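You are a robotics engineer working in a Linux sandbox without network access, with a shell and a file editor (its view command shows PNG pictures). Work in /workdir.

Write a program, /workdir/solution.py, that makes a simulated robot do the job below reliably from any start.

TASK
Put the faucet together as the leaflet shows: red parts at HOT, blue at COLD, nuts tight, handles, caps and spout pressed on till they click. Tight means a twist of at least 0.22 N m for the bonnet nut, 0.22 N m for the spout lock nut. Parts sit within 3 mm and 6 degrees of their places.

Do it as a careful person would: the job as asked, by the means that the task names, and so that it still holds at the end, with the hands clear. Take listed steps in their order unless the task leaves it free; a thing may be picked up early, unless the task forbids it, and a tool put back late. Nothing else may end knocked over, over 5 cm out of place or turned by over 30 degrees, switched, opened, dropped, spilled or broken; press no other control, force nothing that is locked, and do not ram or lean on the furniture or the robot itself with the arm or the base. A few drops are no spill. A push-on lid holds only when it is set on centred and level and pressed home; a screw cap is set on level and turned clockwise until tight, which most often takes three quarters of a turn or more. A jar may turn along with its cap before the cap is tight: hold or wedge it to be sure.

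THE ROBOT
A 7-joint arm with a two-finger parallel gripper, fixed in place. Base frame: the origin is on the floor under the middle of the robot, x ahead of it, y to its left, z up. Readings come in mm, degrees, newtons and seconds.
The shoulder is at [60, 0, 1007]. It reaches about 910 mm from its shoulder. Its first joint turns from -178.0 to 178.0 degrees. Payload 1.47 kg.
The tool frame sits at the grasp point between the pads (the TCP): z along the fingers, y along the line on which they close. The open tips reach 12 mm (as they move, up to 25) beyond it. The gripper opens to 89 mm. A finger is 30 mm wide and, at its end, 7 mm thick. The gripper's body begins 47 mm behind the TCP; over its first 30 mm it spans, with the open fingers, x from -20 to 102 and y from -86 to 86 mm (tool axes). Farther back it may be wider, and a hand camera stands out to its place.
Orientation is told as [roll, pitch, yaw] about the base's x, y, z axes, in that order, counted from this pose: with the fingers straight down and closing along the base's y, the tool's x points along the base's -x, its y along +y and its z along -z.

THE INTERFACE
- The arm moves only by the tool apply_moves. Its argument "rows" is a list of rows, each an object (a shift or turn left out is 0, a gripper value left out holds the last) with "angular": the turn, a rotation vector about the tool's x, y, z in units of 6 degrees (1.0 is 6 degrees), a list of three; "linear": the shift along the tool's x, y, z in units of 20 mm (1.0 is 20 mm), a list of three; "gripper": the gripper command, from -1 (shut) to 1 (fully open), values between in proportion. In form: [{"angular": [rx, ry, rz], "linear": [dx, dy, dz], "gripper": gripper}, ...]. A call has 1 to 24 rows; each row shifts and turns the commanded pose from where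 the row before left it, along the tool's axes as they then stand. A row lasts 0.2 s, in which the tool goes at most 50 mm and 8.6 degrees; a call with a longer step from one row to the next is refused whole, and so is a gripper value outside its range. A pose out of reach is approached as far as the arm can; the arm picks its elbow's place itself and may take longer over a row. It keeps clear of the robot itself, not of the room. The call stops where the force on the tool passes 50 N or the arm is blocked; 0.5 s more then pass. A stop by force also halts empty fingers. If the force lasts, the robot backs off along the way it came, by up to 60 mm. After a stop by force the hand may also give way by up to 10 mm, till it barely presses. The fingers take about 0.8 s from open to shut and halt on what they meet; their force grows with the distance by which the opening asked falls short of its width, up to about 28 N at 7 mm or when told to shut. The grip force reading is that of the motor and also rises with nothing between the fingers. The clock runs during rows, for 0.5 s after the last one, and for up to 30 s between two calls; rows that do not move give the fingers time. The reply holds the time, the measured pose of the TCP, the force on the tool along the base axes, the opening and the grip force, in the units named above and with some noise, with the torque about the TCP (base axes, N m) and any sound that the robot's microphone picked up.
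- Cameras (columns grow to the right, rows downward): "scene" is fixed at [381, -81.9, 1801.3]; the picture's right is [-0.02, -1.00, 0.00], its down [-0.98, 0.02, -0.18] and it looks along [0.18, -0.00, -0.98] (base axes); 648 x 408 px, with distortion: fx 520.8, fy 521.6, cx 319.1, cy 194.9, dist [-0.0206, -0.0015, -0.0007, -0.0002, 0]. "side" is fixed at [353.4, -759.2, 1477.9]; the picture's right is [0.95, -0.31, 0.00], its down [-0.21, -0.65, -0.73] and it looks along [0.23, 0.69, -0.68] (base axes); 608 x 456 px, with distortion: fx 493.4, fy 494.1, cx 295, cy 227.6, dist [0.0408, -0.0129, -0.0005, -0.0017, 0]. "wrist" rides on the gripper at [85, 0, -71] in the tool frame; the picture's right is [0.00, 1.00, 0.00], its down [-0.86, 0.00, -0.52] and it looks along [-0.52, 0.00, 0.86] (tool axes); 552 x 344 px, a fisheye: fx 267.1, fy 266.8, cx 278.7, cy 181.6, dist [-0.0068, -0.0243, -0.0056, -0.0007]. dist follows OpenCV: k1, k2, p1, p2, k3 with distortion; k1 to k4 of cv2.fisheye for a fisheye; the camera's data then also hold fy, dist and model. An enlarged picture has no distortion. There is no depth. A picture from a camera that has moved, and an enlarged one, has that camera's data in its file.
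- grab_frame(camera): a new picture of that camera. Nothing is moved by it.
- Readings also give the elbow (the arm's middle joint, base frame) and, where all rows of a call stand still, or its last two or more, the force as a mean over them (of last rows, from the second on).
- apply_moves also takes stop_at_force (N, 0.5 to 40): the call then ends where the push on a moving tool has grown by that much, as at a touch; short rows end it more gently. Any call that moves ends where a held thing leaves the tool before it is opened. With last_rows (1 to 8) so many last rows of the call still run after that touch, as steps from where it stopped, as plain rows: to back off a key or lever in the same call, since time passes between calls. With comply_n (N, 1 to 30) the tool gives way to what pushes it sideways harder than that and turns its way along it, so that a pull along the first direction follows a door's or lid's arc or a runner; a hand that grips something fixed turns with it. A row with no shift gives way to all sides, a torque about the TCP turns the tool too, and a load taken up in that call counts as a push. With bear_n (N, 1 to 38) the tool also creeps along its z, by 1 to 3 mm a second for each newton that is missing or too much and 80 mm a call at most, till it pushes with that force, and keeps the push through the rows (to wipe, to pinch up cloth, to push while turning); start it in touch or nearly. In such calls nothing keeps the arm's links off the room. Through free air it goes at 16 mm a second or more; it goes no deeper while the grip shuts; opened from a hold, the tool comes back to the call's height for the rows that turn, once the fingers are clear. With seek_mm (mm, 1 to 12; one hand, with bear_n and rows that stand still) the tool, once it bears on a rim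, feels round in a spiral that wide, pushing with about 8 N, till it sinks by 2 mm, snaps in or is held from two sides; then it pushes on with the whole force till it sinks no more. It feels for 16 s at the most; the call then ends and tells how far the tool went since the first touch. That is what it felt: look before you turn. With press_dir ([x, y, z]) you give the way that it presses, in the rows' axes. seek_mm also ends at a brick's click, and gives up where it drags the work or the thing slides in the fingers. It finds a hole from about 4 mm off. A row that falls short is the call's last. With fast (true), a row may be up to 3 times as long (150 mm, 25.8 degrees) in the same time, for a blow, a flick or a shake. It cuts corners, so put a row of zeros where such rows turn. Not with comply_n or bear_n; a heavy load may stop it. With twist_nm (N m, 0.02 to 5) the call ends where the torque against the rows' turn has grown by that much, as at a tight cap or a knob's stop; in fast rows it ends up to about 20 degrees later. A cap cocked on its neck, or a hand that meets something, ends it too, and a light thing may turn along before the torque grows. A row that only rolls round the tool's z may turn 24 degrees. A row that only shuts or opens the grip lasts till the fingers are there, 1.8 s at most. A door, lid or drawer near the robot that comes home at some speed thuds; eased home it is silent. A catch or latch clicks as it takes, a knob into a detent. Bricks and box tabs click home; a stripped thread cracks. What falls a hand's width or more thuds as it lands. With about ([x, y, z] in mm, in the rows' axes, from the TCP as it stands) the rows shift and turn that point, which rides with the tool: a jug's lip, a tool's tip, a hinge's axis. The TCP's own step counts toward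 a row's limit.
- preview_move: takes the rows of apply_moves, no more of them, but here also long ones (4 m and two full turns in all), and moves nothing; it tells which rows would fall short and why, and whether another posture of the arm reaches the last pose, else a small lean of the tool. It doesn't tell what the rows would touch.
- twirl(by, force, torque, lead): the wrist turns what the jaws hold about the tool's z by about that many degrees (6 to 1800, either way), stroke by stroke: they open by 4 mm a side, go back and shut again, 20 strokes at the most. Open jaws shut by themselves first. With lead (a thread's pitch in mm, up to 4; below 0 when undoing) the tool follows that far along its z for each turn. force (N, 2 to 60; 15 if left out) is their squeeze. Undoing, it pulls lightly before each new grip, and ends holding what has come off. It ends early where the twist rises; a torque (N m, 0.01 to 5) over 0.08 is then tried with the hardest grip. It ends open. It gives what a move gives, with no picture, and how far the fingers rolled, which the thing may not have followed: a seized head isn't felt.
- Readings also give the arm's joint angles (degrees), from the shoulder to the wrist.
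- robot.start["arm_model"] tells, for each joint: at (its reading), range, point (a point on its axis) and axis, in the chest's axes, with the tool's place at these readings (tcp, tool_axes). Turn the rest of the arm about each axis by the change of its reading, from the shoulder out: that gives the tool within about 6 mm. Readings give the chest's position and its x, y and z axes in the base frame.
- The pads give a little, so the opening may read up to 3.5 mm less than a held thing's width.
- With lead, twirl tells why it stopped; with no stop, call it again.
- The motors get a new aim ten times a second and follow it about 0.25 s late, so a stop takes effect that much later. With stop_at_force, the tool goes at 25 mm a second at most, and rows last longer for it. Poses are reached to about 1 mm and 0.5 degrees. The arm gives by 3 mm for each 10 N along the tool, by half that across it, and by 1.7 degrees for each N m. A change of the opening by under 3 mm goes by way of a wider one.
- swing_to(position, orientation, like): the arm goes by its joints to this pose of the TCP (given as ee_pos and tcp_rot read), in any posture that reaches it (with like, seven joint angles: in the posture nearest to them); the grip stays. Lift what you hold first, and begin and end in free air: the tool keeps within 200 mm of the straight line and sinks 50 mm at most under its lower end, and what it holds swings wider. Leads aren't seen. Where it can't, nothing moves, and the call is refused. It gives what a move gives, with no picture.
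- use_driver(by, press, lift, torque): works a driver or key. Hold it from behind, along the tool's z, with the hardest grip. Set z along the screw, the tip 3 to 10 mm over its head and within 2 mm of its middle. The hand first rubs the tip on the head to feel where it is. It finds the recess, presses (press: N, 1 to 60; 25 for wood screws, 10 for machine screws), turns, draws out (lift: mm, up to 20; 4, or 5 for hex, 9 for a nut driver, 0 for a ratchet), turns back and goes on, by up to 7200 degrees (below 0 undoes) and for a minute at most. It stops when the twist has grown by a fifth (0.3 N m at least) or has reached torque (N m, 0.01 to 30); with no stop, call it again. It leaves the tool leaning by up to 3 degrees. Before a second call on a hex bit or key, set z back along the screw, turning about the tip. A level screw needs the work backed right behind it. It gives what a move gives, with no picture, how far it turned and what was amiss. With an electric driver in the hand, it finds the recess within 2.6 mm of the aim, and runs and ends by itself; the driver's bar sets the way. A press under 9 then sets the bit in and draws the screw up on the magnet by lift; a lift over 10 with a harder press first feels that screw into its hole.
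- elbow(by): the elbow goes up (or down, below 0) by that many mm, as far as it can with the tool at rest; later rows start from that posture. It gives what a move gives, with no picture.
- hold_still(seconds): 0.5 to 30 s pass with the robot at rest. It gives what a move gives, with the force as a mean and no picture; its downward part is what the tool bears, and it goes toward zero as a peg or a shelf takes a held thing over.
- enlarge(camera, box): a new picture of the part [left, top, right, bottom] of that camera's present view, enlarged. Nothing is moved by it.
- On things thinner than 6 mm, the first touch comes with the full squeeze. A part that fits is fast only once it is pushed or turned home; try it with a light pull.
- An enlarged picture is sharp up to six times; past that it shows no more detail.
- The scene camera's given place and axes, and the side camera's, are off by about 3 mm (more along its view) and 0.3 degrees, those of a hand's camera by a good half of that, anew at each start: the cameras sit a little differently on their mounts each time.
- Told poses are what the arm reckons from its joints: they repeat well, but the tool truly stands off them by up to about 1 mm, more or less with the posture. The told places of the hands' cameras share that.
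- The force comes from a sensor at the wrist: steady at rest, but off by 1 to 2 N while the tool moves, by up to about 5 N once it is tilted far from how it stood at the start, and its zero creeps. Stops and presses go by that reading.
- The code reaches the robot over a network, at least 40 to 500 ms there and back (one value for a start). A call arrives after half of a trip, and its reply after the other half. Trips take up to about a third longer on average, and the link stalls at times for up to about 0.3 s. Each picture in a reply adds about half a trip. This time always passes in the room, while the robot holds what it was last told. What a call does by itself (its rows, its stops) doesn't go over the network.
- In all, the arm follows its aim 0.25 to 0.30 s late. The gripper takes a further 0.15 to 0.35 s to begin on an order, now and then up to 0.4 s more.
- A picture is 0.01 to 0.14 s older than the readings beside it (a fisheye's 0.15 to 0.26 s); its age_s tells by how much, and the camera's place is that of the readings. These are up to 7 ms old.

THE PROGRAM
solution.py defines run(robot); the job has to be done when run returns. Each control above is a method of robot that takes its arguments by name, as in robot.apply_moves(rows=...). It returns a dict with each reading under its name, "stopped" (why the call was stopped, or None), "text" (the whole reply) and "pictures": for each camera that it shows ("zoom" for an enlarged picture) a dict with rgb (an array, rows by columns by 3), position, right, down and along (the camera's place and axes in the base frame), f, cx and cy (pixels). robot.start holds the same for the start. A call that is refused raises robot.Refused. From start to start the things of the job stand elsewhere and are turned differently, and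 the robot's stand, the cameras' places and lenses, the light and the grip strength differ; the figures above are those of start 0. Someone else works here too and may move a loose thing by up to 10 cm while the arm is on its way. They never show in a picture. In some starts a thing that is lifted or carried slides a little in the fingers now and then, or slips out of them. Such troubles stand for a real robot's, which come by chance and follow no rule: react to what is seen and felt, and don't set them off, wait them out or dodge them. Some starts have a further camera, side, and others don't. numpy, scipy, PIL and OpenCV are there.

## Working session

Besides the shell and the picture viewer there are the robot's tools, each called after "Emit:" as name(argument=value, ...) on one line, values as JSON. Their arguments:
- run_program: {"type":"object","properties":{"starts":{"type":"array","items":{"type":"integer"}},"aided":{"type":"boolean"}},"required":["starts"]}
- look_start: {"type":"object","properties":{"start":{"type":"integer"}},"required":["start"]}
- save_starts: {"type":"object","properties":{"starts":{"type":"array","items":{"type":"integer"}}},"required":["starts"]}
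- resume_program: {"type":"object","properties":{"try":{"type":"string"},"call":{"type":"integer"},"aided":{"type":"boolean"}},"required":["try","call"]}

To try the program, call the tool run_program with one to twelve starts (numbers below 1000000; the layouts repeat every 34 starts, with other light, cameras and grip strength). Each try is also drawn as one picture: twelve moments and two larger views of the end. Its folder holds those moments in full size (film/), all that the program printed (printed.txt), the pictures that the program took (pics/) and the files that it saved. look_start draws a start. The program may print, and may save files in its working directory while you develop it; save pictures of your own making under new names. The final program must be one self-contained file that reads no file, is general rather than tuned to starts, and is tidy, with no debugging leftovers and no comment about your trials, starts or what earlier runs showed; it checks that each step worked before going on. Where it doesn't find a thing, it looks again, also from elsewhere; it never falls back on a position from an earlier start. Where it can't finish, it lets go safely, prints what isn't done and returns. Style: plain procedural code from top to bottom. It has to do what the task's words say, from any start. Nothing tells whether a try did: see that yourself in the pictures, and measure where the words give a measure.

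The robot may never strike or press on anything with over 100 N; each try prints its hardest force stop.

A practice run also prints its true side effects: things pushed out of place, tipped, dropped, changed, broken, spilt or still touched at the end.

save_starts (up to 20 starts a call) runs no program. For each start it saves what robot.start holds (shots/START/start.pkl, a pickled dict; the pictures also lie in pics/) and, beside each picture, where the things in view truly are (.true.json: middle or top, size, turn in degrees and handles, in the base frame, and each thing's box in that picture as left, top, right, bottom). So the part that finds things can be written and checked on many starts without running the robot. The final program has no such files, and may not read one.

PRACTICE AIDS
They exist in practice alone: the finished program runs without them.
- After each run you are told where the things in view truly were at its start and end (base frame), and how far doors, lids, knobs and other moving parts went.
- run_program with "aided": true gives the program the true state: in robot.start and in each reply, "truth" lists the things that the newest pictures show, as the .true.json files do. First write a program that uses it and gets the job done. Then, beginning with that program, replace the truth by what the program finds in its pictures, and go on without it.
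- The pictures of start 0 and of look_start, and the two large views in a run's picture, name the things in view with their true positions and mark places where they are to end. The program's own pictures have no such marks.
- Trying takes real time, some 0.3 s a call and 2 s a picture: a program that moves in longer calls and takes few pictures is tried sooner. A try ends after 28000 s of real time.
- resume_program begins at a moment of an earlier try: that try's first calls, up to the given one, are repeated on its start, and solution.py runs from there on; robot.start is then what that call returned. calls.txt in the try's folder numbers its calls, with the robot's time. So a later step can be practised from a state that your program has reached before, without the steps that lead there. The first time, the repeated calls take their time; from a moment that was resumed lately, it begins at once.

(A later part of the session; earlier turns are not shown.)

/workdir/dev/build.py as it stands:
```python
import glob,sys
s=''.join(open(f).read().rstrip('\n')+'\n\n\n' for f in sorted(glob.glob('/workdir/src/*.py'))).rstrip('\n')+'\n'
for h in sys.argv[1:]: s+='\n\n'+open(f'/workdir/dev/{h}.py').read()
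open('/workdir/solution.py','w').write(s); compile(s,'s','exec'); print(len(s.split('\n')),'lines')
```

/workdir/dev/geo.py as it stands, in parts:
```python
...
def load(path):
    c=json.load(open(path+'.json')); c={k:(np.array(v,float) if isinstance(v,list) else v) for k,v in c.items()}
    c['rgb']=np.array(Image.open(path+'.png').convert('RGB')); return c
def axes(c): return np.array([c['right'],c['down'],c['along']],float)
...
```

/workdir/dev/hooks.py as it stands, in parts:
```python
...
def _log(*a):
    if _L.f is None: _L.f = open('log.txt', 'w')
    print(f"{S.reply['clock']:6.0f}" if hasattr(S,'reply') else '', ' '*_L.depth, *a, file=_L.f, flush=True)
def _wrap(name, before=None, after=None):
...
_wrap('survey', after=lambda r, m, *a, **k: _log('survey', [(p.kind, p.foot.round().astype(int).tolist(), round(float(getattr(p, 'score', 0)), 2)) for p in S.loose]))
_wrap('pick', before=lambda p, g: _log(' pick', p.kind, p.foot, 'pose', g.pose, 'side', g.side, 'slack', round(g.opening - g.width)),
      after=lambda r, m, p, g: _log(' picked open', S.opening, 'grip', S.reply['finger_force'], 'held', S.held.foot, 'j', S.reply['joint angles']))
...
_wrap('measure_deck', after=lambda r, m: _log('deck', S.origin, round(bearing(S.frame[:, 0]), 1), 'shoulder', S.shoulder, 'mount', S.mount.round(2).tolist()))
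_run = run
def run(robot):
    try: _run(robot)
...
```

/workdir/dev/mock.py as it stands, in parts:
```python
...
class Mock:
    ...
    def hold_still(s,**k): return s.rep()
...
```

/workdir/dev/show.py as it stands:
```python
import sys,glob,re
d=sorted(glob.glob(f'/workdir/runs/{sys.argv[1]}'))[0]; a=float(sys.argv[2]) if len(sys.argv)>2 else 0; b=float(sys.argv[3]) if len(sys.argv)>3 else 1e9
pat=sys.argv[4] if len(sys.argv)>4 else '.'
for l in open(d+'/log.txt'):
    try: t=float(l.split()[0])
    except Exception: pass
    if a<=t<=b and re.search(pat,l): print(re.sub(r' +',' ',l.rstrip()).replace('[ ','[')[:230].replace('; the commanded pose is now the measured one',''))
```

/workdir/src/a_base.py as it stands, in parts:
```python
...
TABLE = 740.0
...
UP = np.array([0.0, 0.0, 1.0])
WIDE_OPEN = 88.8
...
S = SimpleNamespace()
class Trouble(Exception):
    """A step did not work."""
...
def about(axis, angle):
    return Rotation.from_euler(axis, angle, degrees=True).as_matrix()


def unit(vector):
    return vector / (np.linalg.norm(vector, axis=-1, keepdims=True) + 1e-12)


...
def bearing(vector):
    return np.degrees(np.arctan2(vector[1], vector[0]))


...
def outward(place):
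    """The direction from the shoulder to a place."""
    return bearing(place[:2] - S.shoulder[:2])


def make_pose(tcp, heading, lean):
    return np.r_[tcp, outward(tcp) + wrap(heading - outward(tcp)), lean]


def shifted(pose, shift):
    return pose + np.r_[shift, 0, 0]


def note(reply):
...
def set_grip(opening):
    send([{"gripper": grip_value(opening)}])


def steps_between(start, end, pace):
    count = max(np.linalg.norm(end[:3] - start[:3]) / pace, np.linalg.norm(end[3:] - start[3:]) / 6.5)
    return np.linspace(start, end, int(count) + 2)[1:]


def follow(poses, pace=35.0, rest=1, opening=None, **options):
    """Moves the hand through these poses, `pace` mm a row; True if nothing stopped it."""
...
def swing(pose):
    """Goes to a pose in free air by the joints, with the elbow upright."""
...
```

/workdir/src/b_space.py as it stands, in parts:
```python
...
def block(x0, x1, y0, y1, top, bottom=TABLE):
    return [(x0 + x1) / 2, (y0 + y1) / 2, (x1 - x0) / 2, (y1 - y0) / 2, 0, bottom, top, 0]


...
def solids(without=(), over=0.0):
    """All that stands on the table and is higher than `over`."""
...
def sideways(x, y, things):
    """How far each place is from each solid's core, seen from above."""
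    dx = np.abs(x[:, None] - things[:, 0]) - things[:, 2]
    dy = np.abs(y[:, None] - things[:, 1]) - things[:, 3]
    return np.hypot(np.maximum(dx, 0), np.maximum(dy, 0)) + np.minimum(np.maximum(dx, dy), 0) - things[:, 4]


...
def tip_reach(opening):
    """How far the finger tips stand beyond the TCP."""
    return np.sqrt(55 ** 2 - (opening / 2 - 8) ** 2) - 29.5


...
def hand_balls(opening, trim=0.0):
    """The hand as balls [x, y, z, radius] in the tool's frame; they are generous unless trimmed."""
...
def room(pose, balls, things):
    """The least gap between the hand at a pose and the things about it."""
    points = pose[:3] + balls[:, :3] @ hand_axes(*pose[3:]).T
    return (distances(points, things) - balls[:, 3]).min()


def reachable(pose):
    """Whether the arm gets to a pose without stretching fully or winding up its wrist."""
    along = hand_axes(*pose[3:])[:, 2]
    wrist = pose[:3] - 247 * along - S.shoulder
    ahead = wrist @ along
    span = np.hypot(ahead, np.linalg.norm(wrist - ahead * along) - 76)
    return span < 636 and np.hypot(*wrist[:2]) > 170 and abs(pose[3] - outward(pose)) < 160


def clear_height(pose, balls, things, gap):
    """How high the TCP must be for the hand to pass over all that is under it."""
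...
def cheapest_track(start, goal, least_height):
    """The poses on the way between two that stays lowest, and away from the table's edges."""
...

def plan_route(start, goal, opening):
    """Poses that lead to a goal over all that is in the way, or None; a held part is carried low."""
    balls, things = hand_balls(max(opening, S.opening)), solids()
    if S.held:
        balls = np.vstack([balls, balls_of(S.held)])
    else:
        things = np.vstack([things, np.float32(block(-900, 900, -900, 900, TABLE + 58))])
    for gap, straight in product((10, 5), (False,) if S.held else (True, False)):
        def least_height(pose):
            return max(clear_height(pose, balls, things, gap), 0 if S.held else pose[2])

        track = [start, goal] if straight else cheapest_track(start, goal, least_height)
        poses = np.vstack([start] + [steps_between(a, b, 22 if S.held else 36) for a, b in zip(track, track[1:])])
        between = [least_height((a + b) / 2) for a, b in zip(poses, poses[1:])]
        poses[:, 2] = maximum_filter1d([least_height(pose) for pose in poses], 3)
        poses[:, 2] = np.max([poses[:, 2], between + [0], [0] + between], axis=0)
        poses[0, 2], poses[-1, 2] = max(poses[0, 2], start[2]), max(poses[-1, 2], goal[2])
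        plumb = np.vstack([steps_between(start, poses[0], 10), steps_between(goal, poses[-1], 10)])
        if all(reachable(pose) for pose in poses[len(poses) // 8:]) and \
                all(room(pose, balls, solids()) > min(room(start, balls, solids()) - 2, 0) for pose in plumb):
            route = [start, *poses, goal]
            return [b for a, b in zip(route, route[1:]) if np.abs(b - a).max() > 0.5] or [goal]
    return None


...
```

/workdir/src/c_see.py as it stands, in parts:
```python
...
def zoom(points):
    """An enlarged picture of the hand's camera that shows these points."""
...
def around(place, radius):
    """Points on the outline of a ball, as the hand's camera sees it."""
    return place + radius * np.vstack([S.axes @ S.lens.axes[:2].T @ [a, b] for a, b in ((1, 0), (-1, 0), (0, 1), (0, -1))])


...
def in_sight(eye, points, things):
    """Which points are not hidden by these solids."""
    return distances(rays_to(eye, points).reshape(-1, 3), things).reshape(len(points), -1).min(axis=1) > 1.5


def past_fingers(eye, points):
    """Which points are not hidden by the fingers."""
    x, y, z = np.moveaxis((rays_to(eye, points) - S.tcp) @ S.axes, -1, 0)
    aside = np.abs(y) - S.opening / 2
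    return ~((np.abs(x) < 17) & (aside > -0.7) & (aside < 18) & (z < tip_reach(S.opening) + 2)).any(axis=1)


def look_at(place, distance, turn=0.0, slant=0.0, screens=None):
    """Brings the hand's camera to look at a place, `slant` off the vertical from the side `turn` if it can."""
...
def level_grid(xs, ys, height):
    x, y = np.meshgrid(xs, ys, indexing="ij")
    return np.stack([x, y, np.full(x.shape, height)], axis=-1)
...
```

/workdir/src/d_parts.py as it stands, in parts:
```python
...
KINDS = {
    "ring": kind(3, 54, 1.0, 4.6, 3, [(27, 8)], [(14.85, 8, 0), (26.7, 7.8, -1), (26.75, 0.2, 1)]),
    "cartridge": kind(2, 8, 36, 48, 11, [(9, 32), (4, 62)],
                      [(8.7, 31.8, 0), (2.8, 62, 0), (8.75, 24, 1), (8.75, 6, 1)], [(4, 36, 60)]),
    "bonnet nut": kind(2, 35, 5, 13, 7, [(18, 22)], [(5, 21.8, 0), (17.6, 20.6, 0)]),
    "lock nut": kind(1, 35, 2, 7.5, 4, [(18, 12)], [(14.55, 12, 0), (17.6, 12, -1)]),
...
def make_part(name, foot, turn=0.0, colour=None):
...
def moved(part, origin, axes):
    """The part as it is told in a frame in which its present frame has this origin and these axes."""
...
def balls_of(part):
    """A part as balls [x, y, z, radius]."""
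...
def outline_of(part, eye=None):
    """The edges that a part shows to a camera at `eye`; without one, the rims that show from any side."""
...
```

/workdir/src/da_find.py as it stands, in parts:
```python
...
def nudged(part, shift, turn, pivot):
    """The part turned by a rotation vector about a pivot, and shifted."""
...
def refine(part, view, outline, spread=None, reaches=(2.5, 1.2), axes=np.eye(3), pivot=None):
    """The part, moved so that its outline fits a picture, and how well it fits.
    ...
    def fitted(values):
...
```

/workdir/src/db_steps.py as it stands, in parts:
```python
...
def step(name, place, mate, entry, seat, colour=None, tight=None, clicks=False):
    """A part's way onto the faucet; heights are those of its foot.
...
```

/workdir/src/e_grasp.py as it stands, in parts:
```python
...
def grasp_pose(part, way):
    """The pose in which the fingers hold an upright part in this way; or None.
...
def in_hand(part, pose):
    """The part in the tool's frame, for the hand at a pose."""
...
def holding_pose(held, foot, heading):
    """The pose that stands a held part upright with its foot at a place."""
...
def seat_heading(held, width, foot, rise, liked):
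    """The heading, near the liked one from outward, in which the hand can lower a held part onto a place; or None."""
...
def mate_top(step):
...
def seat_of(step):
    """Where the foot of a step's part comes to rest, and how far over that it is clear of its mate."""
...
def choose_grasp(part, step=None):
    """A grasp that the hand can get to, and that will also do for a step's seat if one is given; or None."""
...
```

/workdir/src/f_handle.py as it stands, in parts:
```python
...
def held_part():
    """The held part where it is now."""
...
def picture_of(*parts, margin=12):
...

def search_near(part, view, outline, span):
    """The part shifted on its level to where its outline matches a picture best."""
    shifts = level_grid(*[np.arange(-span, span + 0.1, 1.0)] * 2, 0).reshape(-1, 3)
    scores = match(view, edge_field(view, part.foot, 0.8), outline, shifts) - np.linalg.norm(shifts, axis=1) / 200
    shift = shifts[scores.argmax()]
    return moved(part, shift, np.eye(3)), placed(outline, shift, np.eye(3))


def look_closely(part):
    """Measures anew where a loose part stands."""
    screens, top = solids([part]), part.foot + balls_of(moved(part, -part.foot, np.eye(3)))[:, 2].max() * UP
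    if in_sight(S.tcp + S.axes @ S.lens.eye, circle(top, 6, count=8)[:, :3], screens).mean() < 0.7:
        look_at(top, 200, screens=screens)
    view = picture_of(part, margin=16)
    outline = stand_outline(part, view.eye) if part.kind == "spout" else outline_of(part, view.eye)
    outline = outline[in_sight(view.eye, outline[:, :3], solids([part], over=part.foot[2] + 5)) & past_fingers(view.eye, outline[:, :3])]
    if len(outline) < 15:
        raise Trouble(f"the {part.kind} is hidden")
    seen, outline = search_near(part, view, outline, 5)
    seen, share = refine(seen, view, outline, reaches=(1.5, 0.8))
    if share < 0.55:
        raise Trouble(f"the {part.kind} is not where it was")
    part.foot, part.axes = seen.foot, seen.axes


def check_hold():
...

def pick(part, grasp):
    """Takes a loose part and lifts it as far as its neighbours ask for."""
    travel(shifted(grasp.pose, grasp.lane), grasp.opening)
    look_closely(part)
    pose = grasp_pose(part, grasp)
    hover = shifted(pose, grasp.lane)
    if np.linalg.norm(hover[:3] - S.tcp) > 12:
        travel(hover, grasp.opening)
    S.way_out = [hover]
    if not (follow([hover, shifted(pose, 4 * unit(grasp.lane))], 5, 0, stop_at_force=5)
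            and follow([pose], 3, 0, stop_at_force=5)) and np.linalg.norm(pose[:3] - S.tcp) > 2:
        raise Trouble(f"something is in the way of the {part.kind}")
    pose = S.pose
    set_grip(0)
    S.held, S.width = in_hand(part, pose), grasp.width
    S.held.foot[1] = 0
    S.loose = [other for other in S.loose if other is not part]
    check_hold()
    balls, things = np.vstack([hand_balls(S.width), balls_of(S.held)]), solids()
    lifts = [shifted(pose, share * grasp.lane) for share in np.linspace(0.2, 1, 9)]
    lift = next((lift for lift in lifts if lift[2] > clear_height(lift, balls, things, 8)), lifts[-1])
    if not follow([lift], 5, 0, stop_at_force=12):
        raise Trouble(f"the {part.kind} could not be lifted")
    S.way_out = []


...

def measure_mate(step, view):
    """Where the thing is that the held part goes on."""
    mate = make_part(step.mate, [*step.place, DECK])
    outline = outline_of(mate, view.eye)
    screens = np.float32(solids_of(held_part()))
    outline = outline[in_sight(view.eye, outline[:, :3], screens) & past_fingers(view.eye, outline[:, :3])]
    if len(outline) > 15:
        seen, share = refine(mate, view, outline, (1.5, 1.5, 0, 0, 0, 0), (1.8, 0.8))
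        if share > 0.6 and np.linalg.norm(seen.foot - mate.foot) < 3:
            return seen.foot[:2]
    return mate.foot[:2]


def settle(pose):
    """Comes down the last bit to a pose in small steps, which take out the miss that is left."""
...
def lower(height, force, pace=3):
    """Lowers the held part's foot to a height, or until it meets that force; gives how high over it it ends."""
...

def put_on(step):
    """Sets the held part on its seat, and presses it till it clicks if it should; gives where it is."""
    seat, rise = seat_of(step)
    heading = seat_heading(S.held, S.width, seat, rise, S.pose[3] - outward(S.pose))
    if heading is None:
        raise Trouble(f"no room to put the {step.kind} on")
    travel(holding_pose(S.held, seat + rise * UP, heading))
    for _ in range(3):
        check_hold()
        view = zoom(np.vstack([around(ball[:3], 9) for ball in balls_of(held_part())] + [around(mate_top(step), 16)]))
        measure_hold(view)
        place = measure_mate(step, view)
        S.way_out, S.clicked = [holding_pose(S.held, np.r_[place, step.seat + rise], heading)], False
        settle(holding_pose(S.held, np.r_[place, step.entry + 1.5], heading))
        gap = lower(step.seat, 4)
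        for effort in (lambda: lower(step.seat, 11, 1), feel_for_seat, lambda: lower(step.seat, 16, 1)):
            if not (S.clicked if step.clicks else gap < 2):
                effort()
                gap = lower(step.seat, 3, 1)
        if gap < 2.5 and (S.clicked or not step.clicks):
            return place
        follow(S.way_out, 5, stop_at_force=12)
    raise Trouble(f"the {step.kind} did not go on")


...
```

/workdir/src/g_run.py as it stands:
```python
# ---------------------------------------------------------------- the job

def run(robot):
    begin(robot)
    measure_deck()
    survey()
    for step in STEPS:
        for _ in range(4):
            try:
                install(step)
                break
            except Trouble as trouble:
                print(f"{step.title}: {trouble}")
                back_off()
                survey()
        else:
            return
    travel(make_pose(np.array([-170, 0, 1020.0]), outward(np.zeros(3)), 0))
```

```bash
cd /workdir; python3 dev/show.py 021_start2 0 9999 | grep -v ' fit ' | tail -22; echo; python3 dev/show.py 021_start13 0 9999 | grep -v ' fit ' | tail -32; ls runs/021_start2 runs/021_start13 | head -40; nproc; free -g
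```

```text
 306 !! pick Trouble the spout could not be lifted | pose [37.6 -250. 866.8 -0.4 23.6] open 20.9
 306 trouble spout the spout could not be lifted
 307 pick rod [60.2 250. 744. ] pose [58.5 256.3 876.6 105. -22. ] side 0 slack 14
 312 ~ ['out of reach, approached as far as the arm can: row 9 (row 9: joint 1 at its end (1 is at the shoulder); short by 12.0 mm and 3.0 degrees)'] F [0.6 -0.3 -0.3] open 28.7 pose [47. -8.3 952.4 49.9 2.2]
 312 !! pick Trouble the arm was stopped on its way | pose [47. -8.3 952.4 49.9 2.2] open 28.7
 312 trouble rod the arm was stopped on its way
 313 ~ ['out of reach, approached as far as the arm can: row 1 (row 1: joint 1 at its end (1 is at the shoulder); short by 24.0 mm and 0.0 degrees)'] F [0.4 -0.2 0. ] open 28.7 pose [47. -10.3 958.9 49.4 2.5]
 314 ~ ['out of reach, approached as far as the arm can: row 1 (row 1: joint 1 at its end (1 is at the shoulder); short by 3.0 mm and 0.0 degrees)'] F [0.3 -0.3 -0.3] open 88.7 pose [47.2 -11.3 964.7 49.4 2.5]
 314 CRASH Traceback (most recent call last):
 File "solution.py", line 1302, in run
 try: _run(robot)
 ~~~~^^^^^^^
 File "solution.py", line 1339, in _run
 m = np.array([x, y, 760.]); look_at(m, 350); shots.append(('survey', m, _pack(zoom(around(m, 150)))))
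 ~~~~~~~^^^^^^^^
 File "solution.py", line 385, in look_at
 travel(pose, WIDE_OPEN)
 ~~~~~~^^^^^^^^^^^^^^^^^
 File "solution.py", line 289, in travel
 raise Trouble("the arm was stopped on its way")
<run_path>.Trouble: the arm was stopped on its way
 314 END real 259 calls 113 fitted 0

 155 trouble cap the arm was stopped on its way
 156 ~ ["out of reach, approached as far as the arm can: row 1 (row 1: the arm would meet the robot's body; short by 30.0 mm and 0.0 degrees)"] F [-0.2 -0.2 -0.2] open 23.5 pose [-160.8 274.4 794.5 -19.9 37.8]
 156 pick bell [-23. 189.6 740. ] pose [-20.3 194.3 781.9 60. -22. ] side 0 slack 8
 159 ~ ["out of reach, approached as far as the arm can: row 1 (row 1: the arm would meet the robot's body; short by 21.0 mm and 0.0 degrees)"] F [-0.4 -0.1 -0.1] open 52.5 pose [-160.8 274.4 794.4 -19.9 37.8]
 159 !! pick Trouble the arm was stopped on its way | pose [-160.8 274.4 794.4 -19.9 37.8] open 52.5
 159 trouble bell the arm was stopped on its way
 160 ~ ["out of reach, approached as far as the arm can: row 1 (row 1: the arm would meet the robot's body; short by 30.0 mm and 0.0 degrees)"] F [-0.1 -0.1 -0.3] open 52.5 pose [-160.8 274.4 794.5 -19.9 37.8]
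 160 pick spout [55.2 -249.7 748. ] pose [38.7 -249.7 865.9 -0.1 24. ] side 0 slack 14
 161 ~ ["out of reach, approached as far as the arm can: row 1 (row 1: the arm would meet the robot's body; short by 21.0 mm and 0.0 degrees)"] F [-0.2 -0.2 -0.2] open 34.5 pose [-160.8 274.4 794.4 -19.9 37.8]
 161 !! pick Trouble the arm was stopped on its way | pose [-160.8 274.4 794.4 -19.9 37.8] open 34.5
 161 trouble spout the arm was stopped on its way
 162 ~ ["out of reach, approached as far as the arm can: row 1 (row 1: the arm would meet the robot's body; short by 30.0 mm and 0.0 degrees)"] F [-0.4 -0.2 -0.2] open 34.5 pose [-160.8 274.4 794.5 -19.9 37.8]
 162 pick rod [59.6 250.3 744. ] pose [62.8 244.6 876.6 -60. -22. ] side 0 slack 14
 166 ~ ["out of reach, approached as far as the arm can: row 1 (row 1: the arm would meet the robot's body; short by 22.0 mm and 0.0 degrees)"] F [-0.1 -0.3 -0.1] open 29.5 pose [-160.8 274.4 794.4 -19.9 37.8]
 166 !! pick Trouble the arm was stopped on its way | pose [-160.8 274.4 794.4 -19.9 37.8] open 29.5
 166 trouble rod the arm was stopped on its way
 167 ~ ["out of reach, approached as far as the arm can: row 1 (row 1: the arm would meet the robot's body; short by 30.0 mm and 0.0 degrees)"] F [-0.1 -0.1 0. ] open 29.5 pose [-160.8 274.4 794.4 -19.9 37.8]
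 168 ~ ["out of reach, approached as far as the arm can: row 1 (row 1: the arm would meet the robot's body; short by 33.0 mm and 0.0 degrees)"] F [-0.3 -0.1 -0.2] open 88.8 pose [-160.8 274.4 794.5 -19.9 37.8]
 168 CRASH Traceback (most recent call last):
 File "solution.py", line 1302, in run
 try: _run(robot)
 ~~~~^^^^^^^
 File "solution.py", line 1339, in _run
 m = np.array([x, y, 760.]); look_at(m, 350); shots.append(('survey', m, _pack(zoom(around(m, 150)))))
 ~~~~~~~^^^^^^^^
 File "solution.py", line 385, in look_at
 travel(pose, WIDE_OPEN)
 ~~~~~~^^^^^^^^^^^^^^^^^
 File "solution.py", line 289, in travel
 raise Trouble("the arm was stopped on its way")
<run_path>.Trouble: the arm was stopped on its way
 168 END real 155 calls 76 fitted 0
runs/021_start13:
calls.txt
film
film.png
fit001.jpg
fit002.jpg
fit003.jpg
fit004.jpg
fit005.jpg
fit006.jpg
fit007.jpg
fits.pkl
log.txt
pics
printed.txt
solution.py

runs/021_start2:
calls.txt
film
film.png
fit001.jpg
fit002.jpg
fit003.jpg
fit004.jpg
fit005.jpg
fit006.jpg
fit007.jpg
fit008.jpg
fit009.jpg
fit010.jpg
fit011.jpg
fit012.jpg
fit013.jpg
fit014.jpg
fits.pkl
log.txt
pics
printed.txt
solution.py
2
               total        used        free      shared  buff/cache   available
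Mem:               3           0           3           0           0           3
Swap:              0           0           0
```

```bash
cd /workdir; python3 dev/show.py 021_start2 0 306 | grep -v ' fit ' | cut -c1-215| tail -62; echo; python3 dev/show.py 021_start13 0 155 | grep -v ' fit ' | cut -c1-215| tail -22
```

```text
 19 deck [483.2 383.9 0. ] 45.1 shoulder [-570.7 28.5 1007. ] mount [0.23, 1.58, -1.73, -0.15, 0.12, -0.06]
 35 survey [('rod', [60, 250, 744], 0.0), ('spout', [54, -250, 748], 0.0), ('collar', [-95, -33, 740], 0.99), ('lock nut', [-139, 67, 740], 0.98), ('cap', [-89, -161, 740], 0.97), ('bell', [-192, -166, 740], 0.97), 
 35 pick bonnet nut [-224.5 -89.1 740. ] pose [-211. -92.8 773.9 -15. -22. ] side -8 slack 14
 50 !! pick Trouble the bonnet nut is not in the fingers | pose [-211. -92.6 773.5 -14.7 -21.9] open 0.0
 50 trouble bonnet nut the bonnet nut is not in the fingers
 52 pick bell [-204.8 277. 740. ] pose [-193.6 283.4 781.9 30. -22. ] side -8 slack 14
 65 picked open 44.7 grip 25.7 held [3.6 0. 43.8] j [55.6, 30.3, 25.5, 108.1, -11.2, 66.9, 11.9]
 75 dropped bell [-135.8 198.5 772.3] [81.0, 6.9, 14.5, 140.3, -80.0, 65.3, 143.2]
 75 pick bonnet nut [-203.8 90.2 740. ] pose [-204.6 90.2 773.9 0. -22. ] side 8 slack 14
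 88 picked open 35.1 grip 25.7 held [13.9 0. 31.3] j [76.4, 17.1, -24.1, 128.1, 11.4, 59.2, -1.2]
 99 dropped bonnet nut [-179.3 -72.4 768.5] [98.9, 3.0, -35.0, 149.2, -75.3, 64.2, 148.2]
 99 pick bell [-191.9 -166.2 740. ] pose [-180.7 -172.6 781.9 -30. -22. ] side -8 slack 14
 113 picked open 43.5 grip 25.2 held [4.1 0. 44.2] j [143.0, -47.2, -116.2, 110.0, -38.2, 76.0, 30.4]
 128 dropped bell [-163.6 118. 804.4] [110.0, -90.6, -93.5, 151.5, -48.6, 40.5, -53.0]
 128 pick cartridge [-169.5 143.6 740. ] pose [-157.1 146.9 805.5 15. -22. ] side -8 slack 14
 142 picked open 8.1 grip 25.9 held [12.1 0. 66.4] j [104.3, 26.7, -48.5, 111.4, 18.4, 74.3, -13.8]
 156 dropped cartridge [-95.2 -188.7 754.5] [104.3, -51.7, -111.1, 159.2, -24.2, -29.3, -50.5]
 156 pick lock nut [-139.1 67.2 740. ] pose [-135.2 60.5 770.9 -60. -22. ] side 0 slack 8
 166 !! pick Trouble something is in the way of the lock nut | pose [-134.6 59.4 790.9 -60.3 -22. ] open 42.9
 166 trouble lock nut something is in the way of the lock nut
 168 pick handle [-122.8 -257.9 740. ] pose [-119.9 -262.2 769.7 -55.9 -24. ] side 0 slack 6
 182 picked open 46.4 grip 25.7 held [7.3 0. 29.4] j [45.8, 56.9, -58.2, 79.7, 47.3, 94.1, -4.6]
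 192 dropped handle [-116.1 -277. 773.9] [101.4, 54.6, -82.3, 144.2, 156.9, 39.6, -108.0]
 192 pick collar [-95. -32.5 740. ] pose [-96.7 -38.9 775.9 -105. -22. ] side 0 slack 8
 207 picked open 44.4 grip 25.2 held [7.1 0. 34.7] j [-7.5, 57.8, 55.6, 87.7, 152.0, -53.8, -72.1]
 219 dropped collar [-76.5 -101.9 770.3] [-56.0, 42.9, 59.8, 153.8, -42.0, -32.0, -29.0]
 219 pick handle [-93. 152.2 740. ] pose [-88. 153.6 769.7 15.8 -24. ] side 0 slack 8
 232 picked open 46.4 grip 25.6 held [7.5 0. 29.7] j [24.3, 48.8, 46.3, 92.0, -31.0, 79.5, 19.4]
 245 dropped handle [-163.6 256.6 808.6] [62.5, 4.1, 39.5, 139.4, -78.7, 66.3, 138.5]
 245 pick cap [-88.8 -160.7 740. ] pose [-85.3 -147.7 769.8 75. -12. ] side -9 slack 6
 256 !! pick Trouble something is in the way of the cap | pose [-85.5 -145.9 777.7 75.2 -11.9] open 23.5
 256 trouble cap something is in the way of the cap
 258 pick cap [-87.1 67.9 740. ] pose [-95. 81.6 771.1 120. -22. ] side -8 slack 8
 270 picked open 17.1 grip 26.0 held [-2.9 0. 35. ] j [174.2, -43.6, -110.1, 126.5, -78.5, 63.3, -53.1]
 286 dropped cap [-165.3 -216.3 754.5] [115.7, -51.8, -87.1, 158.1, -130.2, 85.0, 126.3]
 286 pick cartridge [77.2 313.7 740. ] pose [70.8 324.8 805.5 120. -22. ] side -8 slack 14
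 292 ~ ['out of reach, approached as far as the arm can: row 21 (row 21: joint 1 at its end (1 is at the shoulder); short by 9.0 mm and 3.0 degrees)'] F [0.8 -0.1 0. ] open 22.0 pose [-13. 150.7 858.2 59. 6.5]
 292 !! pick Trouble the arm was stopped on its way | pose [-13. 150.7 858.2 59. 6.5] open 22.0
 292 trouble cartridge the arm was stopped on its way
 294 pick spout [54.2 -250.4 748. ] pose [37.7 -250.3 865.9 -0.3 24. ] side 0 slack 14
 306 !! pick Trouble the spout could not be lifted | pose [37.6 -250. 866.8 -0.4 23.6] open 20.9
 306 trouble spout the spout could not be lifted

 142 !! pick Trouble the arm was stopped on its way | pose [-160.8 274.4 794.5 -19.9 37.8] open 62.5
 142 trouble handle the arm was stopped on its way
 143 ~ ["out of reach, approached as far as the arm can: row 1 (row 1: the arm would meet the robot's body; short by 30.0 mm and 0.0 degrees)"] F [-0.2 -0.4 -0.1] open 62.5 pose [-160.8 274.4 794.5 -19.9 37.8]
 143 pick cartridge [-121.9 202.6 740. ] pose [-109.5 205.9 805.5 15. -22. ] side -8 slack 14
 145 ~ ["out of reach, approached as far as the arm can: row 1 (row 1: the arm would meet the robot's body; short by 20.0 mm and 0.0 degrees)"] F [0.1 -0.2 -0.1] open 22.5 pose [-160.8 274.4 794.5 -19.9 37.8]
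 145 !! pick Trouble the arm was stopped on its way | pose [-160.8 274.4 794.5 -19.9 37.8] open 22.5
 145 trouble cartridge the arm was stopped on its way
 146 ~ ["out of reach, approached as far as the arm can: row 1 (row 1: the arm would meet the robot's body; short by 30.0 mm and 0.0 degrees)"] F [-0.1 -0.2 -0.2] open 22.5 pose [-160.8 274.4 794.4 -19.9 37.8]
 146 pick lock nut [-104.9 38. 740. ] pose [-105. 38.3 770.9 105. -22. ] side 8 slack 8
 148 ~ ["out of reach, approached as far as the arm can: row 1 (row 1: the arm would meet the robot's body; short by 21.0 mm and 0.0 degrees)"] F [-0.1 -0.2 0. ] open 43.5 pose [-160.8 274.4 794.4 -19.9 37.8]
 148 !! pick Trouble the arm was stopped on its way | pose [-160.8 274.4 794.4 -19.9 37.8] open 43.5
 148 trouble lock nut the arm was stopped on its way
 149 ~ ["out of reach, approached as far as the arm can: row 1 (row 1: the arm would meet the robot's body; short by 30.0 mm and 0.0 degrees)"] F [0. -0.1 0. ] open 43.5 pose [-160.8 274.4 794.5 -19.9 37.8]
 149 pick collar [-94.6 -29.7 740. ] pose [-96.3 -36.1 775.9 -105. -22. ] side 0 slack 8
 152 ~ ["out of reach, approached as far as the arm can: row 1 (row 1: the arm would meet the robot's body; short by 21.0 mm and 0.0 degrees)"] F [-0.3 -0.4 -0.2] open 52.5 pose [-160.8 274.4 794.4 -19.9 37.8]
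 152 !! pick Trouble the arm was stopped on its way | pose [-160.8 274.4 794.4 -19.9 37.8] open 52.5
 152 trouble collar the arm was stopped on its way
 152 ~ ["out of reach, approached as far as the arm can: row 1 (row 1: the arm would meet the robot's body; short by 30.0 mm and 0.0 degrees)"] F [-0.3 -0.3 -0.2] open 52.5 pose [-160.8 274.4 794.5 -19.9 37.8]
 152 pick cap [-75.1 107.5 740. ] pose [-68.2 107.5 770.7 0. -18. ] side 0 slack 6
 155 ~ ["out of reach, approached as far as the arm can: row 1 (row 1: the arm would meet the robot's body; short by 21.0 mm and 0.0 degrees)"] F [-0.2 -0.2 -0.1] open 23.5 pose [-160.8 274.4 794.5 -19.9 37.8]
 155 !! pick Trouble the arm was stopped on its way | pose [-160.8 274.4 794.5 -19.9 37.8] open 23.5
 155 trouble cap the arm was stopped on its way
```

```bash
cd /workdir; python3 dev/show.py 021_start13 0 142 | grep -v ' fit ' | cut -c1-235| head -30; python3 - <<'E'
import pickle
d=pickle.load(open('shots/13/start.pkl','rb'))
print(d.keys()); 
import pprint; pprint.pprint(d['arm_model'],width=200,compact=True); print(d['joint angles'],d['ee_pos'],d['tcp_rot'],d['elbow'])
E
```

```text
 18 deck [553.4 314.9 0. ] 44.9 shoulder [-571.7 125.6 1007.1] mount [-1.69, -0.02, -0.62, -0.1, 0.01, 0.09]
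 31 survey [('rod', [60, 250, 744], 0.0), ('spout', [55, -250, 748], 0.0), ('collar', [-95, -30, 740], 0.99), ('cap', [-146, -100, 740], 0.97), ('bell', [-23, 190, 740], 0.97), ('bell', [-216, -164, 740], 0.96), ('ring', [-175, -1
 31 pick bell [-216.4 -163.7 740. ] pose [-207.3 -172.8 781.9 -45. -22. ] side -8 slack 14
 46 picked open 44.8 grip 21.1 held [3.4 0. 44.6] j [2.7, 30.1, 2.2, 104.1, 0.9, 67.5, 4.3]
 55 dropped bell [-101.1 -247.6 771. ] [-72.5, 51.9, 69.3, 119.6, 30.9, 26.8, -108.7]
 55 pick bonnet nut [-201.2 -88.5 740. ] pose [-189. -95.5 773.9 -30. -22. ] side -8 slack 14
 67 picked open 36.0 grip 21.4 held [0.3 0. 36.5] j [-12.7, 29.6, 30.3, 111.8, -15.1, 65.5, 11.2]
 77 dropped bonnet nut [-160.4 143.9 763.6] [0.6, 6.4, 79.7, 148.3, -79.6, 70.7, 147.3]
 77 pick bonnet nut [-198.1 60.2 740. ] pose [-198.9 60.4 773.9 -15. -22. ] side 8 slack 14
 90 picked open 36.0 grip 21.9 held [13.9 0. 31.2] j [36.3, 16.6, -2.4, 126.7, 2.8, 59.0, 2.4]
 99 dropped bonnet nut [-147.6 75.7 802.8] [9.2, -1.3, -2.0, 146.7, 75.6, 65.3, -141.5]
 99 pick cap [-145.5 -99.7 740. ] pose [-144.8 -100.4 771.1 -45. -22. ] side 8 slack 14
 112 picked open 17.2 grip 22.0 held [10.4 0. 29.9] j [2.0, 33.6, 14.3, 101.6, -2.0, 66.8, 16.7]
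 120 dropped cap [-128.3 -89.5 766.5] [-33.0, 27.7, 22.4, 151.3, -58.0, -51.5, -3.1]
 120 pick handle [-139.6 272.8 740. ] pose [-135.1 275.5 769.7 31.4 -24. ] side 0 slack 14
 133 picked open 46.5 grip 22.1 held [7.4 0. 30.1] j [79.7, 72.6, -39.6, 50.6, -150.2, -89.5, 153.8]
 136 ~ ["out of reach, approached as far as the arm can: row 14 (row 14: the arm would meet the robot's body; short by 2.0 mm and 6.0 degrees)"] F [-0.8 0.8 -1.4] open 46.5 pose [-160.4 274.5 793.1 -19.8 37.8]
 136 trouble handle the arm was stopped on its way
 137 ~ ["out of reach, approached as far as the arm can: row 1 (row 1: the arm would meet the robot's body; short by 29.0 mm and 0.0 degrees)"] F [0.4 -1.9 -2. ] open 46.5 pose [-160.8 273.4 794. -19.8 37.9]
 137 pick cartridge [-136.7 87.6 740. ] pose [-124.4 84.3 805.5 -15. -22. ] side -8 slack 8
 139 ~ ["out of reach, approached as far as the arm can: row 1 (row 1: the arm would meet the robot's body; short by 21.0 mm and 0.0 degrees)"] F [-1. 0.7 -1.1] open 46.5 pose [-161.2 274.4 794.2 -19.8 37.7]
 139 !! pick Trouble the arm was stopped on its way | pose [-161.2 274.4 794.2 -19.8 37.7] open 46.5
 139 trouble cartridge the arm was stopped on its way
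 140 ~ ["out of reach, approached as far as the arm can: row 1 (row 1: the arm would meet the robot's body; short by 30.0 mm and 0.0 degrees)"] F [0.5 -0.1 -2.1] open 46.5 pose [-161.2 274. 794.1 -19.7 37.8]
 140 pick handle [-133.8 -159.6 740. ] pose [-129.5 -160.3 767.9 -9.1 -24. ] side 0 slack 6
 142 ~ ["out of reach, approached as far as the arm can: row 1 (row 1: the arm would meet the robot's body; short by 20.0 mm and 0.0 degrees)"] F [-0.1 -0.1 -0.2] open 62.5 pose [-160.8 274.4 794.5 -19.9 37.8]
 142 !! pick Trouble the arm was stopped on its way | pose [-160.8 274.4 794.5 -19.9 37.8] open 62.5
 142 trouble handle the arm was stopped on its way
dict_keys(['stopped', 'text', 'clock', 'ee_pos', 'tcp_rot', 'ft_force', 'ft_torque', 'opening', 'finger_force', 'joint angles', 'elbow', 'chest position', 'chest axes', 'pictures', 'arm_model'])
{'at': [55.62, -18.43, -35.89, 119.57, -10.98, 75.76, -156.14],
 'axis': [[0.0, 0.0, 1.0], [-0.8253, 0.5647, 0.0], [-0.1785, -0.2609, 0.9487], [-0.3546, 0.9165, 0.1853], [0.8864, 0.3925, -0.2455], [-0.4048, 0.9144, 0.0007], [0.0002, 0.0008, -1.0]],
 'point': [[60.0, 0.0, 0.0], [60.0, 0.0, 0.0], [7.7, -76.4, 278.0], [55.9, -60.5, 291.4], [382.5, 67.9, 281.1], [382.5, 67.9, 281.1], [452.1, 98.8, 184.1]],
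 'range': [[-175.0, 175.0], [-116.0, 118.0], [-175.0, 175.0], [-3.0, 181.0], [-175.0, 175.0], [-95.0, 178.0], [-175.0, 175.0]],
 'slides': [False, False, False, False, False, False, False],
 'tcp': [452.1, 98.9, 34.3],
 'tool_axes': [[-1.0, -0.0003, -0.0002], [-0.0003, 1.0, 0.0008], [0.0002, 0.0008, -1.0]]}
[55.6, -18.4, -35.9, 119.6, -11.0, 75.8, -156.1] [451.9, 99.0, 1041.0] [0.0, 0.0, 0.0] [55.9, -61.1, 1298.1]
```

View /workdir/runs/021_start2/film.png

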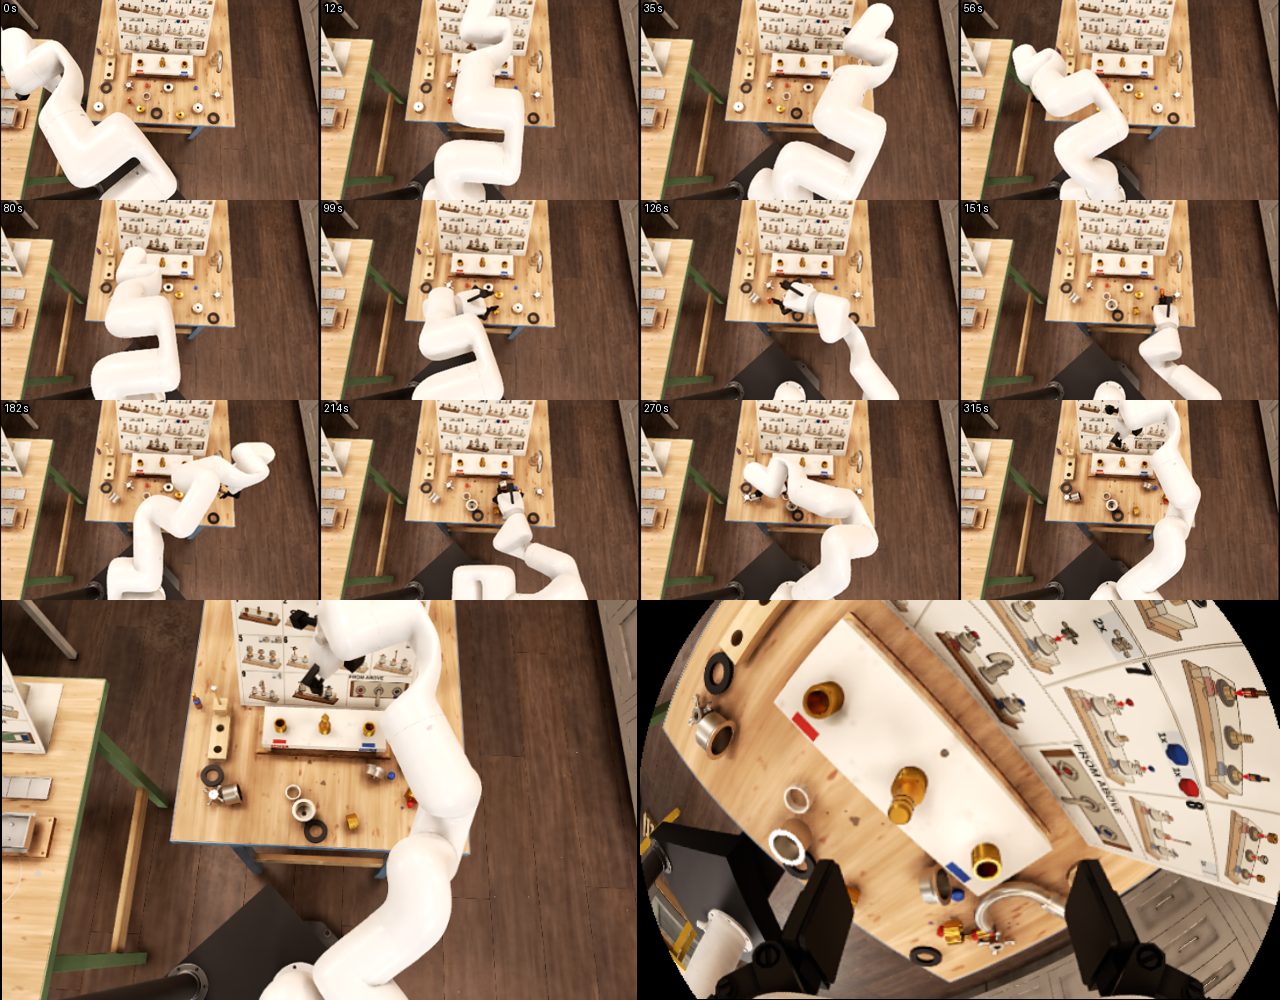

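```bash
cd /workdir; python3 - <<'E'
import re
p='src/b_space.py'; s=open(p).read()
a=s.index('def plan_route'); 
s=s[:a]+'''def drawn_in(pose):
    return shifted(pose, about("z", outward(pose)) @ [-70, 0, 0])


def plan_route(start, goal, opening):
    """Poses that lead to a goal over all that is in the way, or None; a held part is carried low."""
    balls, things = hand_balls(max(opening, S.opening)), solids()
    if S.held:
        balls = np.vstack([balls, balls_of(S.held)])
    else:
        things = np.vstack([things, np.float32(block(-900, 900, -900, 900, TABLE + 58))])
    for gap, manner in product((10, 5), ("lowest", "drawn in") if S.held else ("straight", "drawn in", "lowest")):
        def least_height(pose):
            return max(clear_height(pose, balls, things, gap), 0 if S.held else pose[2])

        track = [start, drawn_in(start), drawn_in(goal), goal] if manner == "drawn in" else [start, goal]
        if manner == "lowest":
            track = cheapest_track(start, goal, least_height)
        poses = np.vstack([start] + [steps_between(a, b, 22 if S.held else 36) for a, b in zip(track, track[1:])])
        between = [least_height((a + b) / 2) for a, b in zip(poses, poses[1:])]
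        poses[:, 2] = maximum_filter1d([least_height(pose) for pose in poses], 3)
        poses[:, 2] = np.max([poses[:, 2], between + [0], [0] + between], axis=0)
        poses[0, 2], poses[-1, 2] = max(poses[0, 2], start[2]), max(poses[-1, 2], goal[2])
        plumb = np.vstack([steps_between(start, poses[0], 10), steps_between(goal, poses[-1], 10)])
        if all(reachable(pose, 5) for pose in poses[len(poses) // 8:]) and \\
                all(room(pose, balls, solids()) > min(room(start, balls, solids()) - 2, 0) for pose in plumb):
            route = [start, *poses, goal]
            return [b for a, b in zip(route, route[1:]) if np.abs(b - a).max() > 0.5] or [goal]
    return None


def travel(goal, opening=None):
    """Takes the hand to a pose; if it is stopped, the way that it came is its way out."""
    start, route = S.pose, plan_route(S.pose, goal, S.opening if opening is None else opening)
    if route is None:
        raise Trouble("no free way for the hand")
    if not follow(route, 22 if S.held else 37, 2, opening):
        passed = np.argmin([np.linalg.norm(pose - S.pose) for pose in route])
        S.way_out = [start, *route[:passed]][::-1][:4]
        raise Trouble("the arm was stopped on its way")


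def home():
    """A pose high over the front of the table."""
    return make_pose(np.array([-180, 0, 1070.0]), outward(np.zeros(3)), 0)


def right_posture():
    """Brings the elbow back over the shoulder if it has wandered to a side."""
    _, _, upper_arm, _, forearm, wrist, _ = S.reply["joint angles"]
    if abs(upper_arm) > 65 or abs(forearm) > 100 or wrist < 10:
        note(S.robot.elbow(by=300))
        travel(home(), WIDE_OPEN)
        swing(home())
'''
s=s.replace('def reachable(pose):','def reachable(pose, leeway=0):').replace("return span < 636 and","return span < 636 + leeway and")
open(p,'w').write(s)

p='src/f_handle.py'; s=open(p).read()
a=s.index('def search_near'); b=s.index('def look_closely')
a=s.index('def pick('); b=s.index('def measure_mate')
s=s[:a]+'''def take(part, grasp):
    """Closes the fingers on a loose part."""
    travel(shifted(grasp.pose, grasp.lane), grasp.opening)
    look_closely(part)
    pose = grasp_pose(part, grasp)
    hover = shifted(pose, grasp.lane)
    if np.linalg.norm(hover[:3] - S.tcp) > 12:
        travel(hover, grasp.opening)
    S.way_out = [hover]
    if not (follow([hover, shifted(pose, 4 * unit(grasp.lane))], 5, 0, stop_at_force=5)
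            and follow([pose], 3, 0, stop_at_force=5)) and np.linalg.norm(pose[:3] - S.tcp) > 2:
        raise Trouble(f"something is in the way of the {part.kind}")
    pose = S.pose
    set_grip(0)
    S.held, S.width = in_hand(part, pose), grasp.width
    S.held.foot[1] = 0
    S.loose = [other for other in S.loose if other is not part]
    check_hold()


def lift(lane):
    """Lifts the part just taken as far along its lane as its neighbours ask for."""
    balls, things = np.vstack([hand_balls(S.width), balls_of(S.held)]), solids()
    poses = [shifted(S.pose, share * lane) for share in np.linspace(0.2, 1, 9)]
    pose = next((pose for pose in poses if pose[2] > clear_height(pose, balls, things, 8)), poses[-1])
    if not follow([pose], 5, 0, stop_at_force=12):
        check_hold()
        raise Trouble(f"the {S.held.kind} could not be lifted")
    S.way_out = []


def let_go(rise):
    """Opens the fingers and takes them up and away; gives the part that they held."""
    part = held_part()
    set_grip(max(S.width, S.opening) + 8)
    S.loose.append(part)
    S.held, S.way_out = None, []
    follow([shifted(S.pose, rise * UP)], 12)
    return part


def measure_hold(view):
    """Measures how the held part sits in the fingers, in which it may have slid."""
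    part, pads = held_part(), S.tcp + (tip_reach(S.width) - KINDS[S.held.kind].rise) * S.axes[:, 2]
    fits = []
    for slide, tilt in ((0, 0), (3, 0), (6, 0), (9, 0), (2, 8), (2, -8), (4, 16), (4, -16)):
        guess = nudged(part, -slide * UP, tilt * S.axes[:, 1], pads)
        outline = outline_of(guess, view.eye)
        outline = outline[past_fingers(view.eye, outline[:, :3])]
        fits.append(refine(guess, view, outline, (1.5, 1.5, 1, 0, 2, 0), (2.5, 1), S.axes, pads))
        if fits[0][1] > 0.8:
            break
    seen, share = max(fits, key=lambda found: found[1] + 0.08 * (found is fits[0]))
    if share < 0.5:
        raise Trouble(f"the {part.kind} has shifted in the fingers")
    S.held = moved(seen, -S.axes.T @ S.tcp, S.axes.T)


'''+s[b:]
a=s.index('def put_on')
s=s[:a]+'''def press_home(step):
    """Lowers the held part onto its seat, and presses it till it clicks if it should; True if it is home."""
    S.clicked = False
    gap = lower(step.seat, 4)
    for effort in (lambda: lower(step.seat, 11, 1), feel_for_seat, lambda: lower(step.seat, 16, 1)):
        if not (S.clicked if step.clicks else gap < 2):
            effort()
            gap = lower(step.seat, 3, 1)
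    return gap < 4 and S.clicked if step.clicks else gap < 2.5


def put_on(step):
    """Carries the held part to its seat and puts it on."""
    seat, rise = seat_of(step)
    heading = seat_heading(S.held, S.width, seat, rise, S.pose[3] - outward(S.pose))
    if heading is None:
        raise Trouble(f"no room to put the {step.kind} on")
    travel(holding_pose(S.held, seat + rise * UP, heading))
    for _ in range(3):
        check_hold()
        view = zoom(np.vstack([around(ball[:3], 9) for ball in balls_of(held_part())] + [around(mate_top(step), 16)]))
        measure_hold(view)
        place = measure_mate(step, view)
        S.way_out = [holding_pose(S.held, np.r_[place, step.seat + rise], heading)]
        settle(holding_pose(S.held, np.r_[place, step.entry + 1.5], heading))
        if press_home(step):
            return
        follow(S.way_out, 5, stop_at_force=12)
    raise Trouble(f"the {step.kind} did not go on")


def tighten(step, nut):
    """Screws a nut that rests on its thread down until it is tight."""
    nut = make_part(step.kind, [*nut.foot[:2], step.seat])
    way = SimpleNamespace(turn=outward(nut.foot), lean=0, side=0, width=KINDS[step.kind].width, low=KINDS[step.kind].low)
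    while not reachable(grasp_pose(nut, way), 5):
        way.lean += 0.5
    pose = grasp_pose(nut, way)
    hover = shifted(pose, about("z", pose[3]) @ [-8, 0, 30])
    travel(hover, way.width + 14)
    S.way_out = [hover]
    follow([shifted(pose, 4 * UP)], 5, 0, stop_at_force=5)
    settle(pose)
    for _ in range(6):
        stopped = note(S.robot.twirl(by=1800, force=30, torque=0.33, lead=1.5))["stopped"]
        if stopped:
            break
    follow([np.r_[hover[:3], S.pose[3:]]], 12)
    S.way_out = []
    if "rose to the torque" not in str(stopped):
        raise Trouble(f"the {step.kind} did not get tight")


def seated_part(step, place):
    """The step's part as it is seen on its seat from where the hand is, and how well it fits."""
    part = make_part(step.kind, np.r_[place, step.tight or step.seat], colour=step.colour)
    if step.kind == "spout":
        look_at(part.foot + [-30, 0, 70], 230, 60, 30)
    view = picture_of(part)
    outline = outline_of(part, view.eye)
    screens = solids([*S.loose], over=part.foot[2] + 9)
    outline = outline[past_fingers(view.eye, outline[:, :3]) & (in_sight(view.eye, outline[:, :3], screens) | (step.kind == "spout"))]
    return refine(part, view, outline, (0.6, 0.6, 3, 0, 0, 5 if KINDS[step.kind].period else 0))


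def free_spots(part):
    """Places on the table with much room about them, the handier ones first."""
    spots = level_grid(np.arange(-205, -95, 10.0), np.arange(-270, 271, 10.0), TABLE).reshape(-1, 3)
    free = np.minimum(sideways(*spots[:, :2].T, solids()).min(axis=1) - KINDS[part.kind].bulk[0][0], 35)
    order = np.argsort(np.linalg.norm(spots - part.foot, axis=1) / 40 - free)
    return spots[order[free[order] > 6]]


def set_down():
    """Stands the held part on a free spot of the table."""
    for place in free_spots(held_part())[:60]:
        heading = seat_heading(S.held, S.width, place, 30, S.pose[3] - outward(S.pose))
        if heading is not None:
            travel(holding_pose(S.held, place + 25 * UP, heading))
            lower(TABLE, 3)
            part = let_go(66)
            part.foot[2], part.axes = TABLE, about("z", bearing(part.axes[:, 0]))
            return
    raise Trouble("no free spot on the table")


def fetch(step):
    """Takes a part for a step, by way of a free spot if it cannot be held well where it stands."""
    for _ in range(3):
        right_posture()
        options = [part for part in S.loose if (part.kind, part.colour) == (step.kind, step.colour)]
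        options.sort(key=lambda part: np.linalg.norm(part.foot[:2] - step.place))
        if not options:
            raise Trouble(f"the {step.kind} was not found")
        for aim, part in product((step, None), options):
            grasp = choose_grasp(part, aim)
            if grasp:
                break
        else:
            break
        take(part, grasp)
        lift(grasp.lane)
        if aim:
            return
        set_down()
    raise Trouble(f"there is no room to take the {step.kind}")


def install(step):
    fetch(step)
    put_on(step)
    part = let_go(45)
    if step.tight:
        tighten(step, part)
    seen, share = seated_part(step, part.foot[:2])
    S.loose = [other for other in S.loose if other is not part]
    S.fitted.append(make_part(step.kind, np.r_[step.place, step.tight or step.seat], colour=step.colour))


def back_off():
    """Gets the hand empty and into free air after a step went wrong."""
    note(S.robot.hold_still(seconds=1.0))
    if S.held and abs(S.opening - S.width) < 4:
        if S.way_out:
            follow(S.way_out, 5, stop_at_force=12)
        set_down()
    elif S.way_out:
        follow(S.way_out, 8)
    else:
        follow([np.r_[S.pose[:2], max(S.pose[2], TABLE + 100), S.pose[3:]]], 12)
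    S.held, S.way_out = None, []
    right_posture()
'''
open(p,'w').write(s)

p='src/g_run.py'; s=open(p).read()
s=s.replace("travel(make_pose(np.array([-170, 0, 1020.0]), outward(np.zeros(3)), 0))","travel(home(), WIDE_OPEN)")
open(p,'w').write(s)
p='dev/hooks.py'; s=open(p).read()
s=s.replace("_wrap('pick',","_wrap('take',")
s=s.replace("_run = run\n","_wrap('swing', before=lambda p: _log('swing from', S.reply['joint angles']), after=lambda r, m, p: _log('swung', S.reply['joint angles']))\n_run = run\n")
open(p,'w').write(s)
E
python3 dev/build.py hooks
```

```text
1358 lines
```

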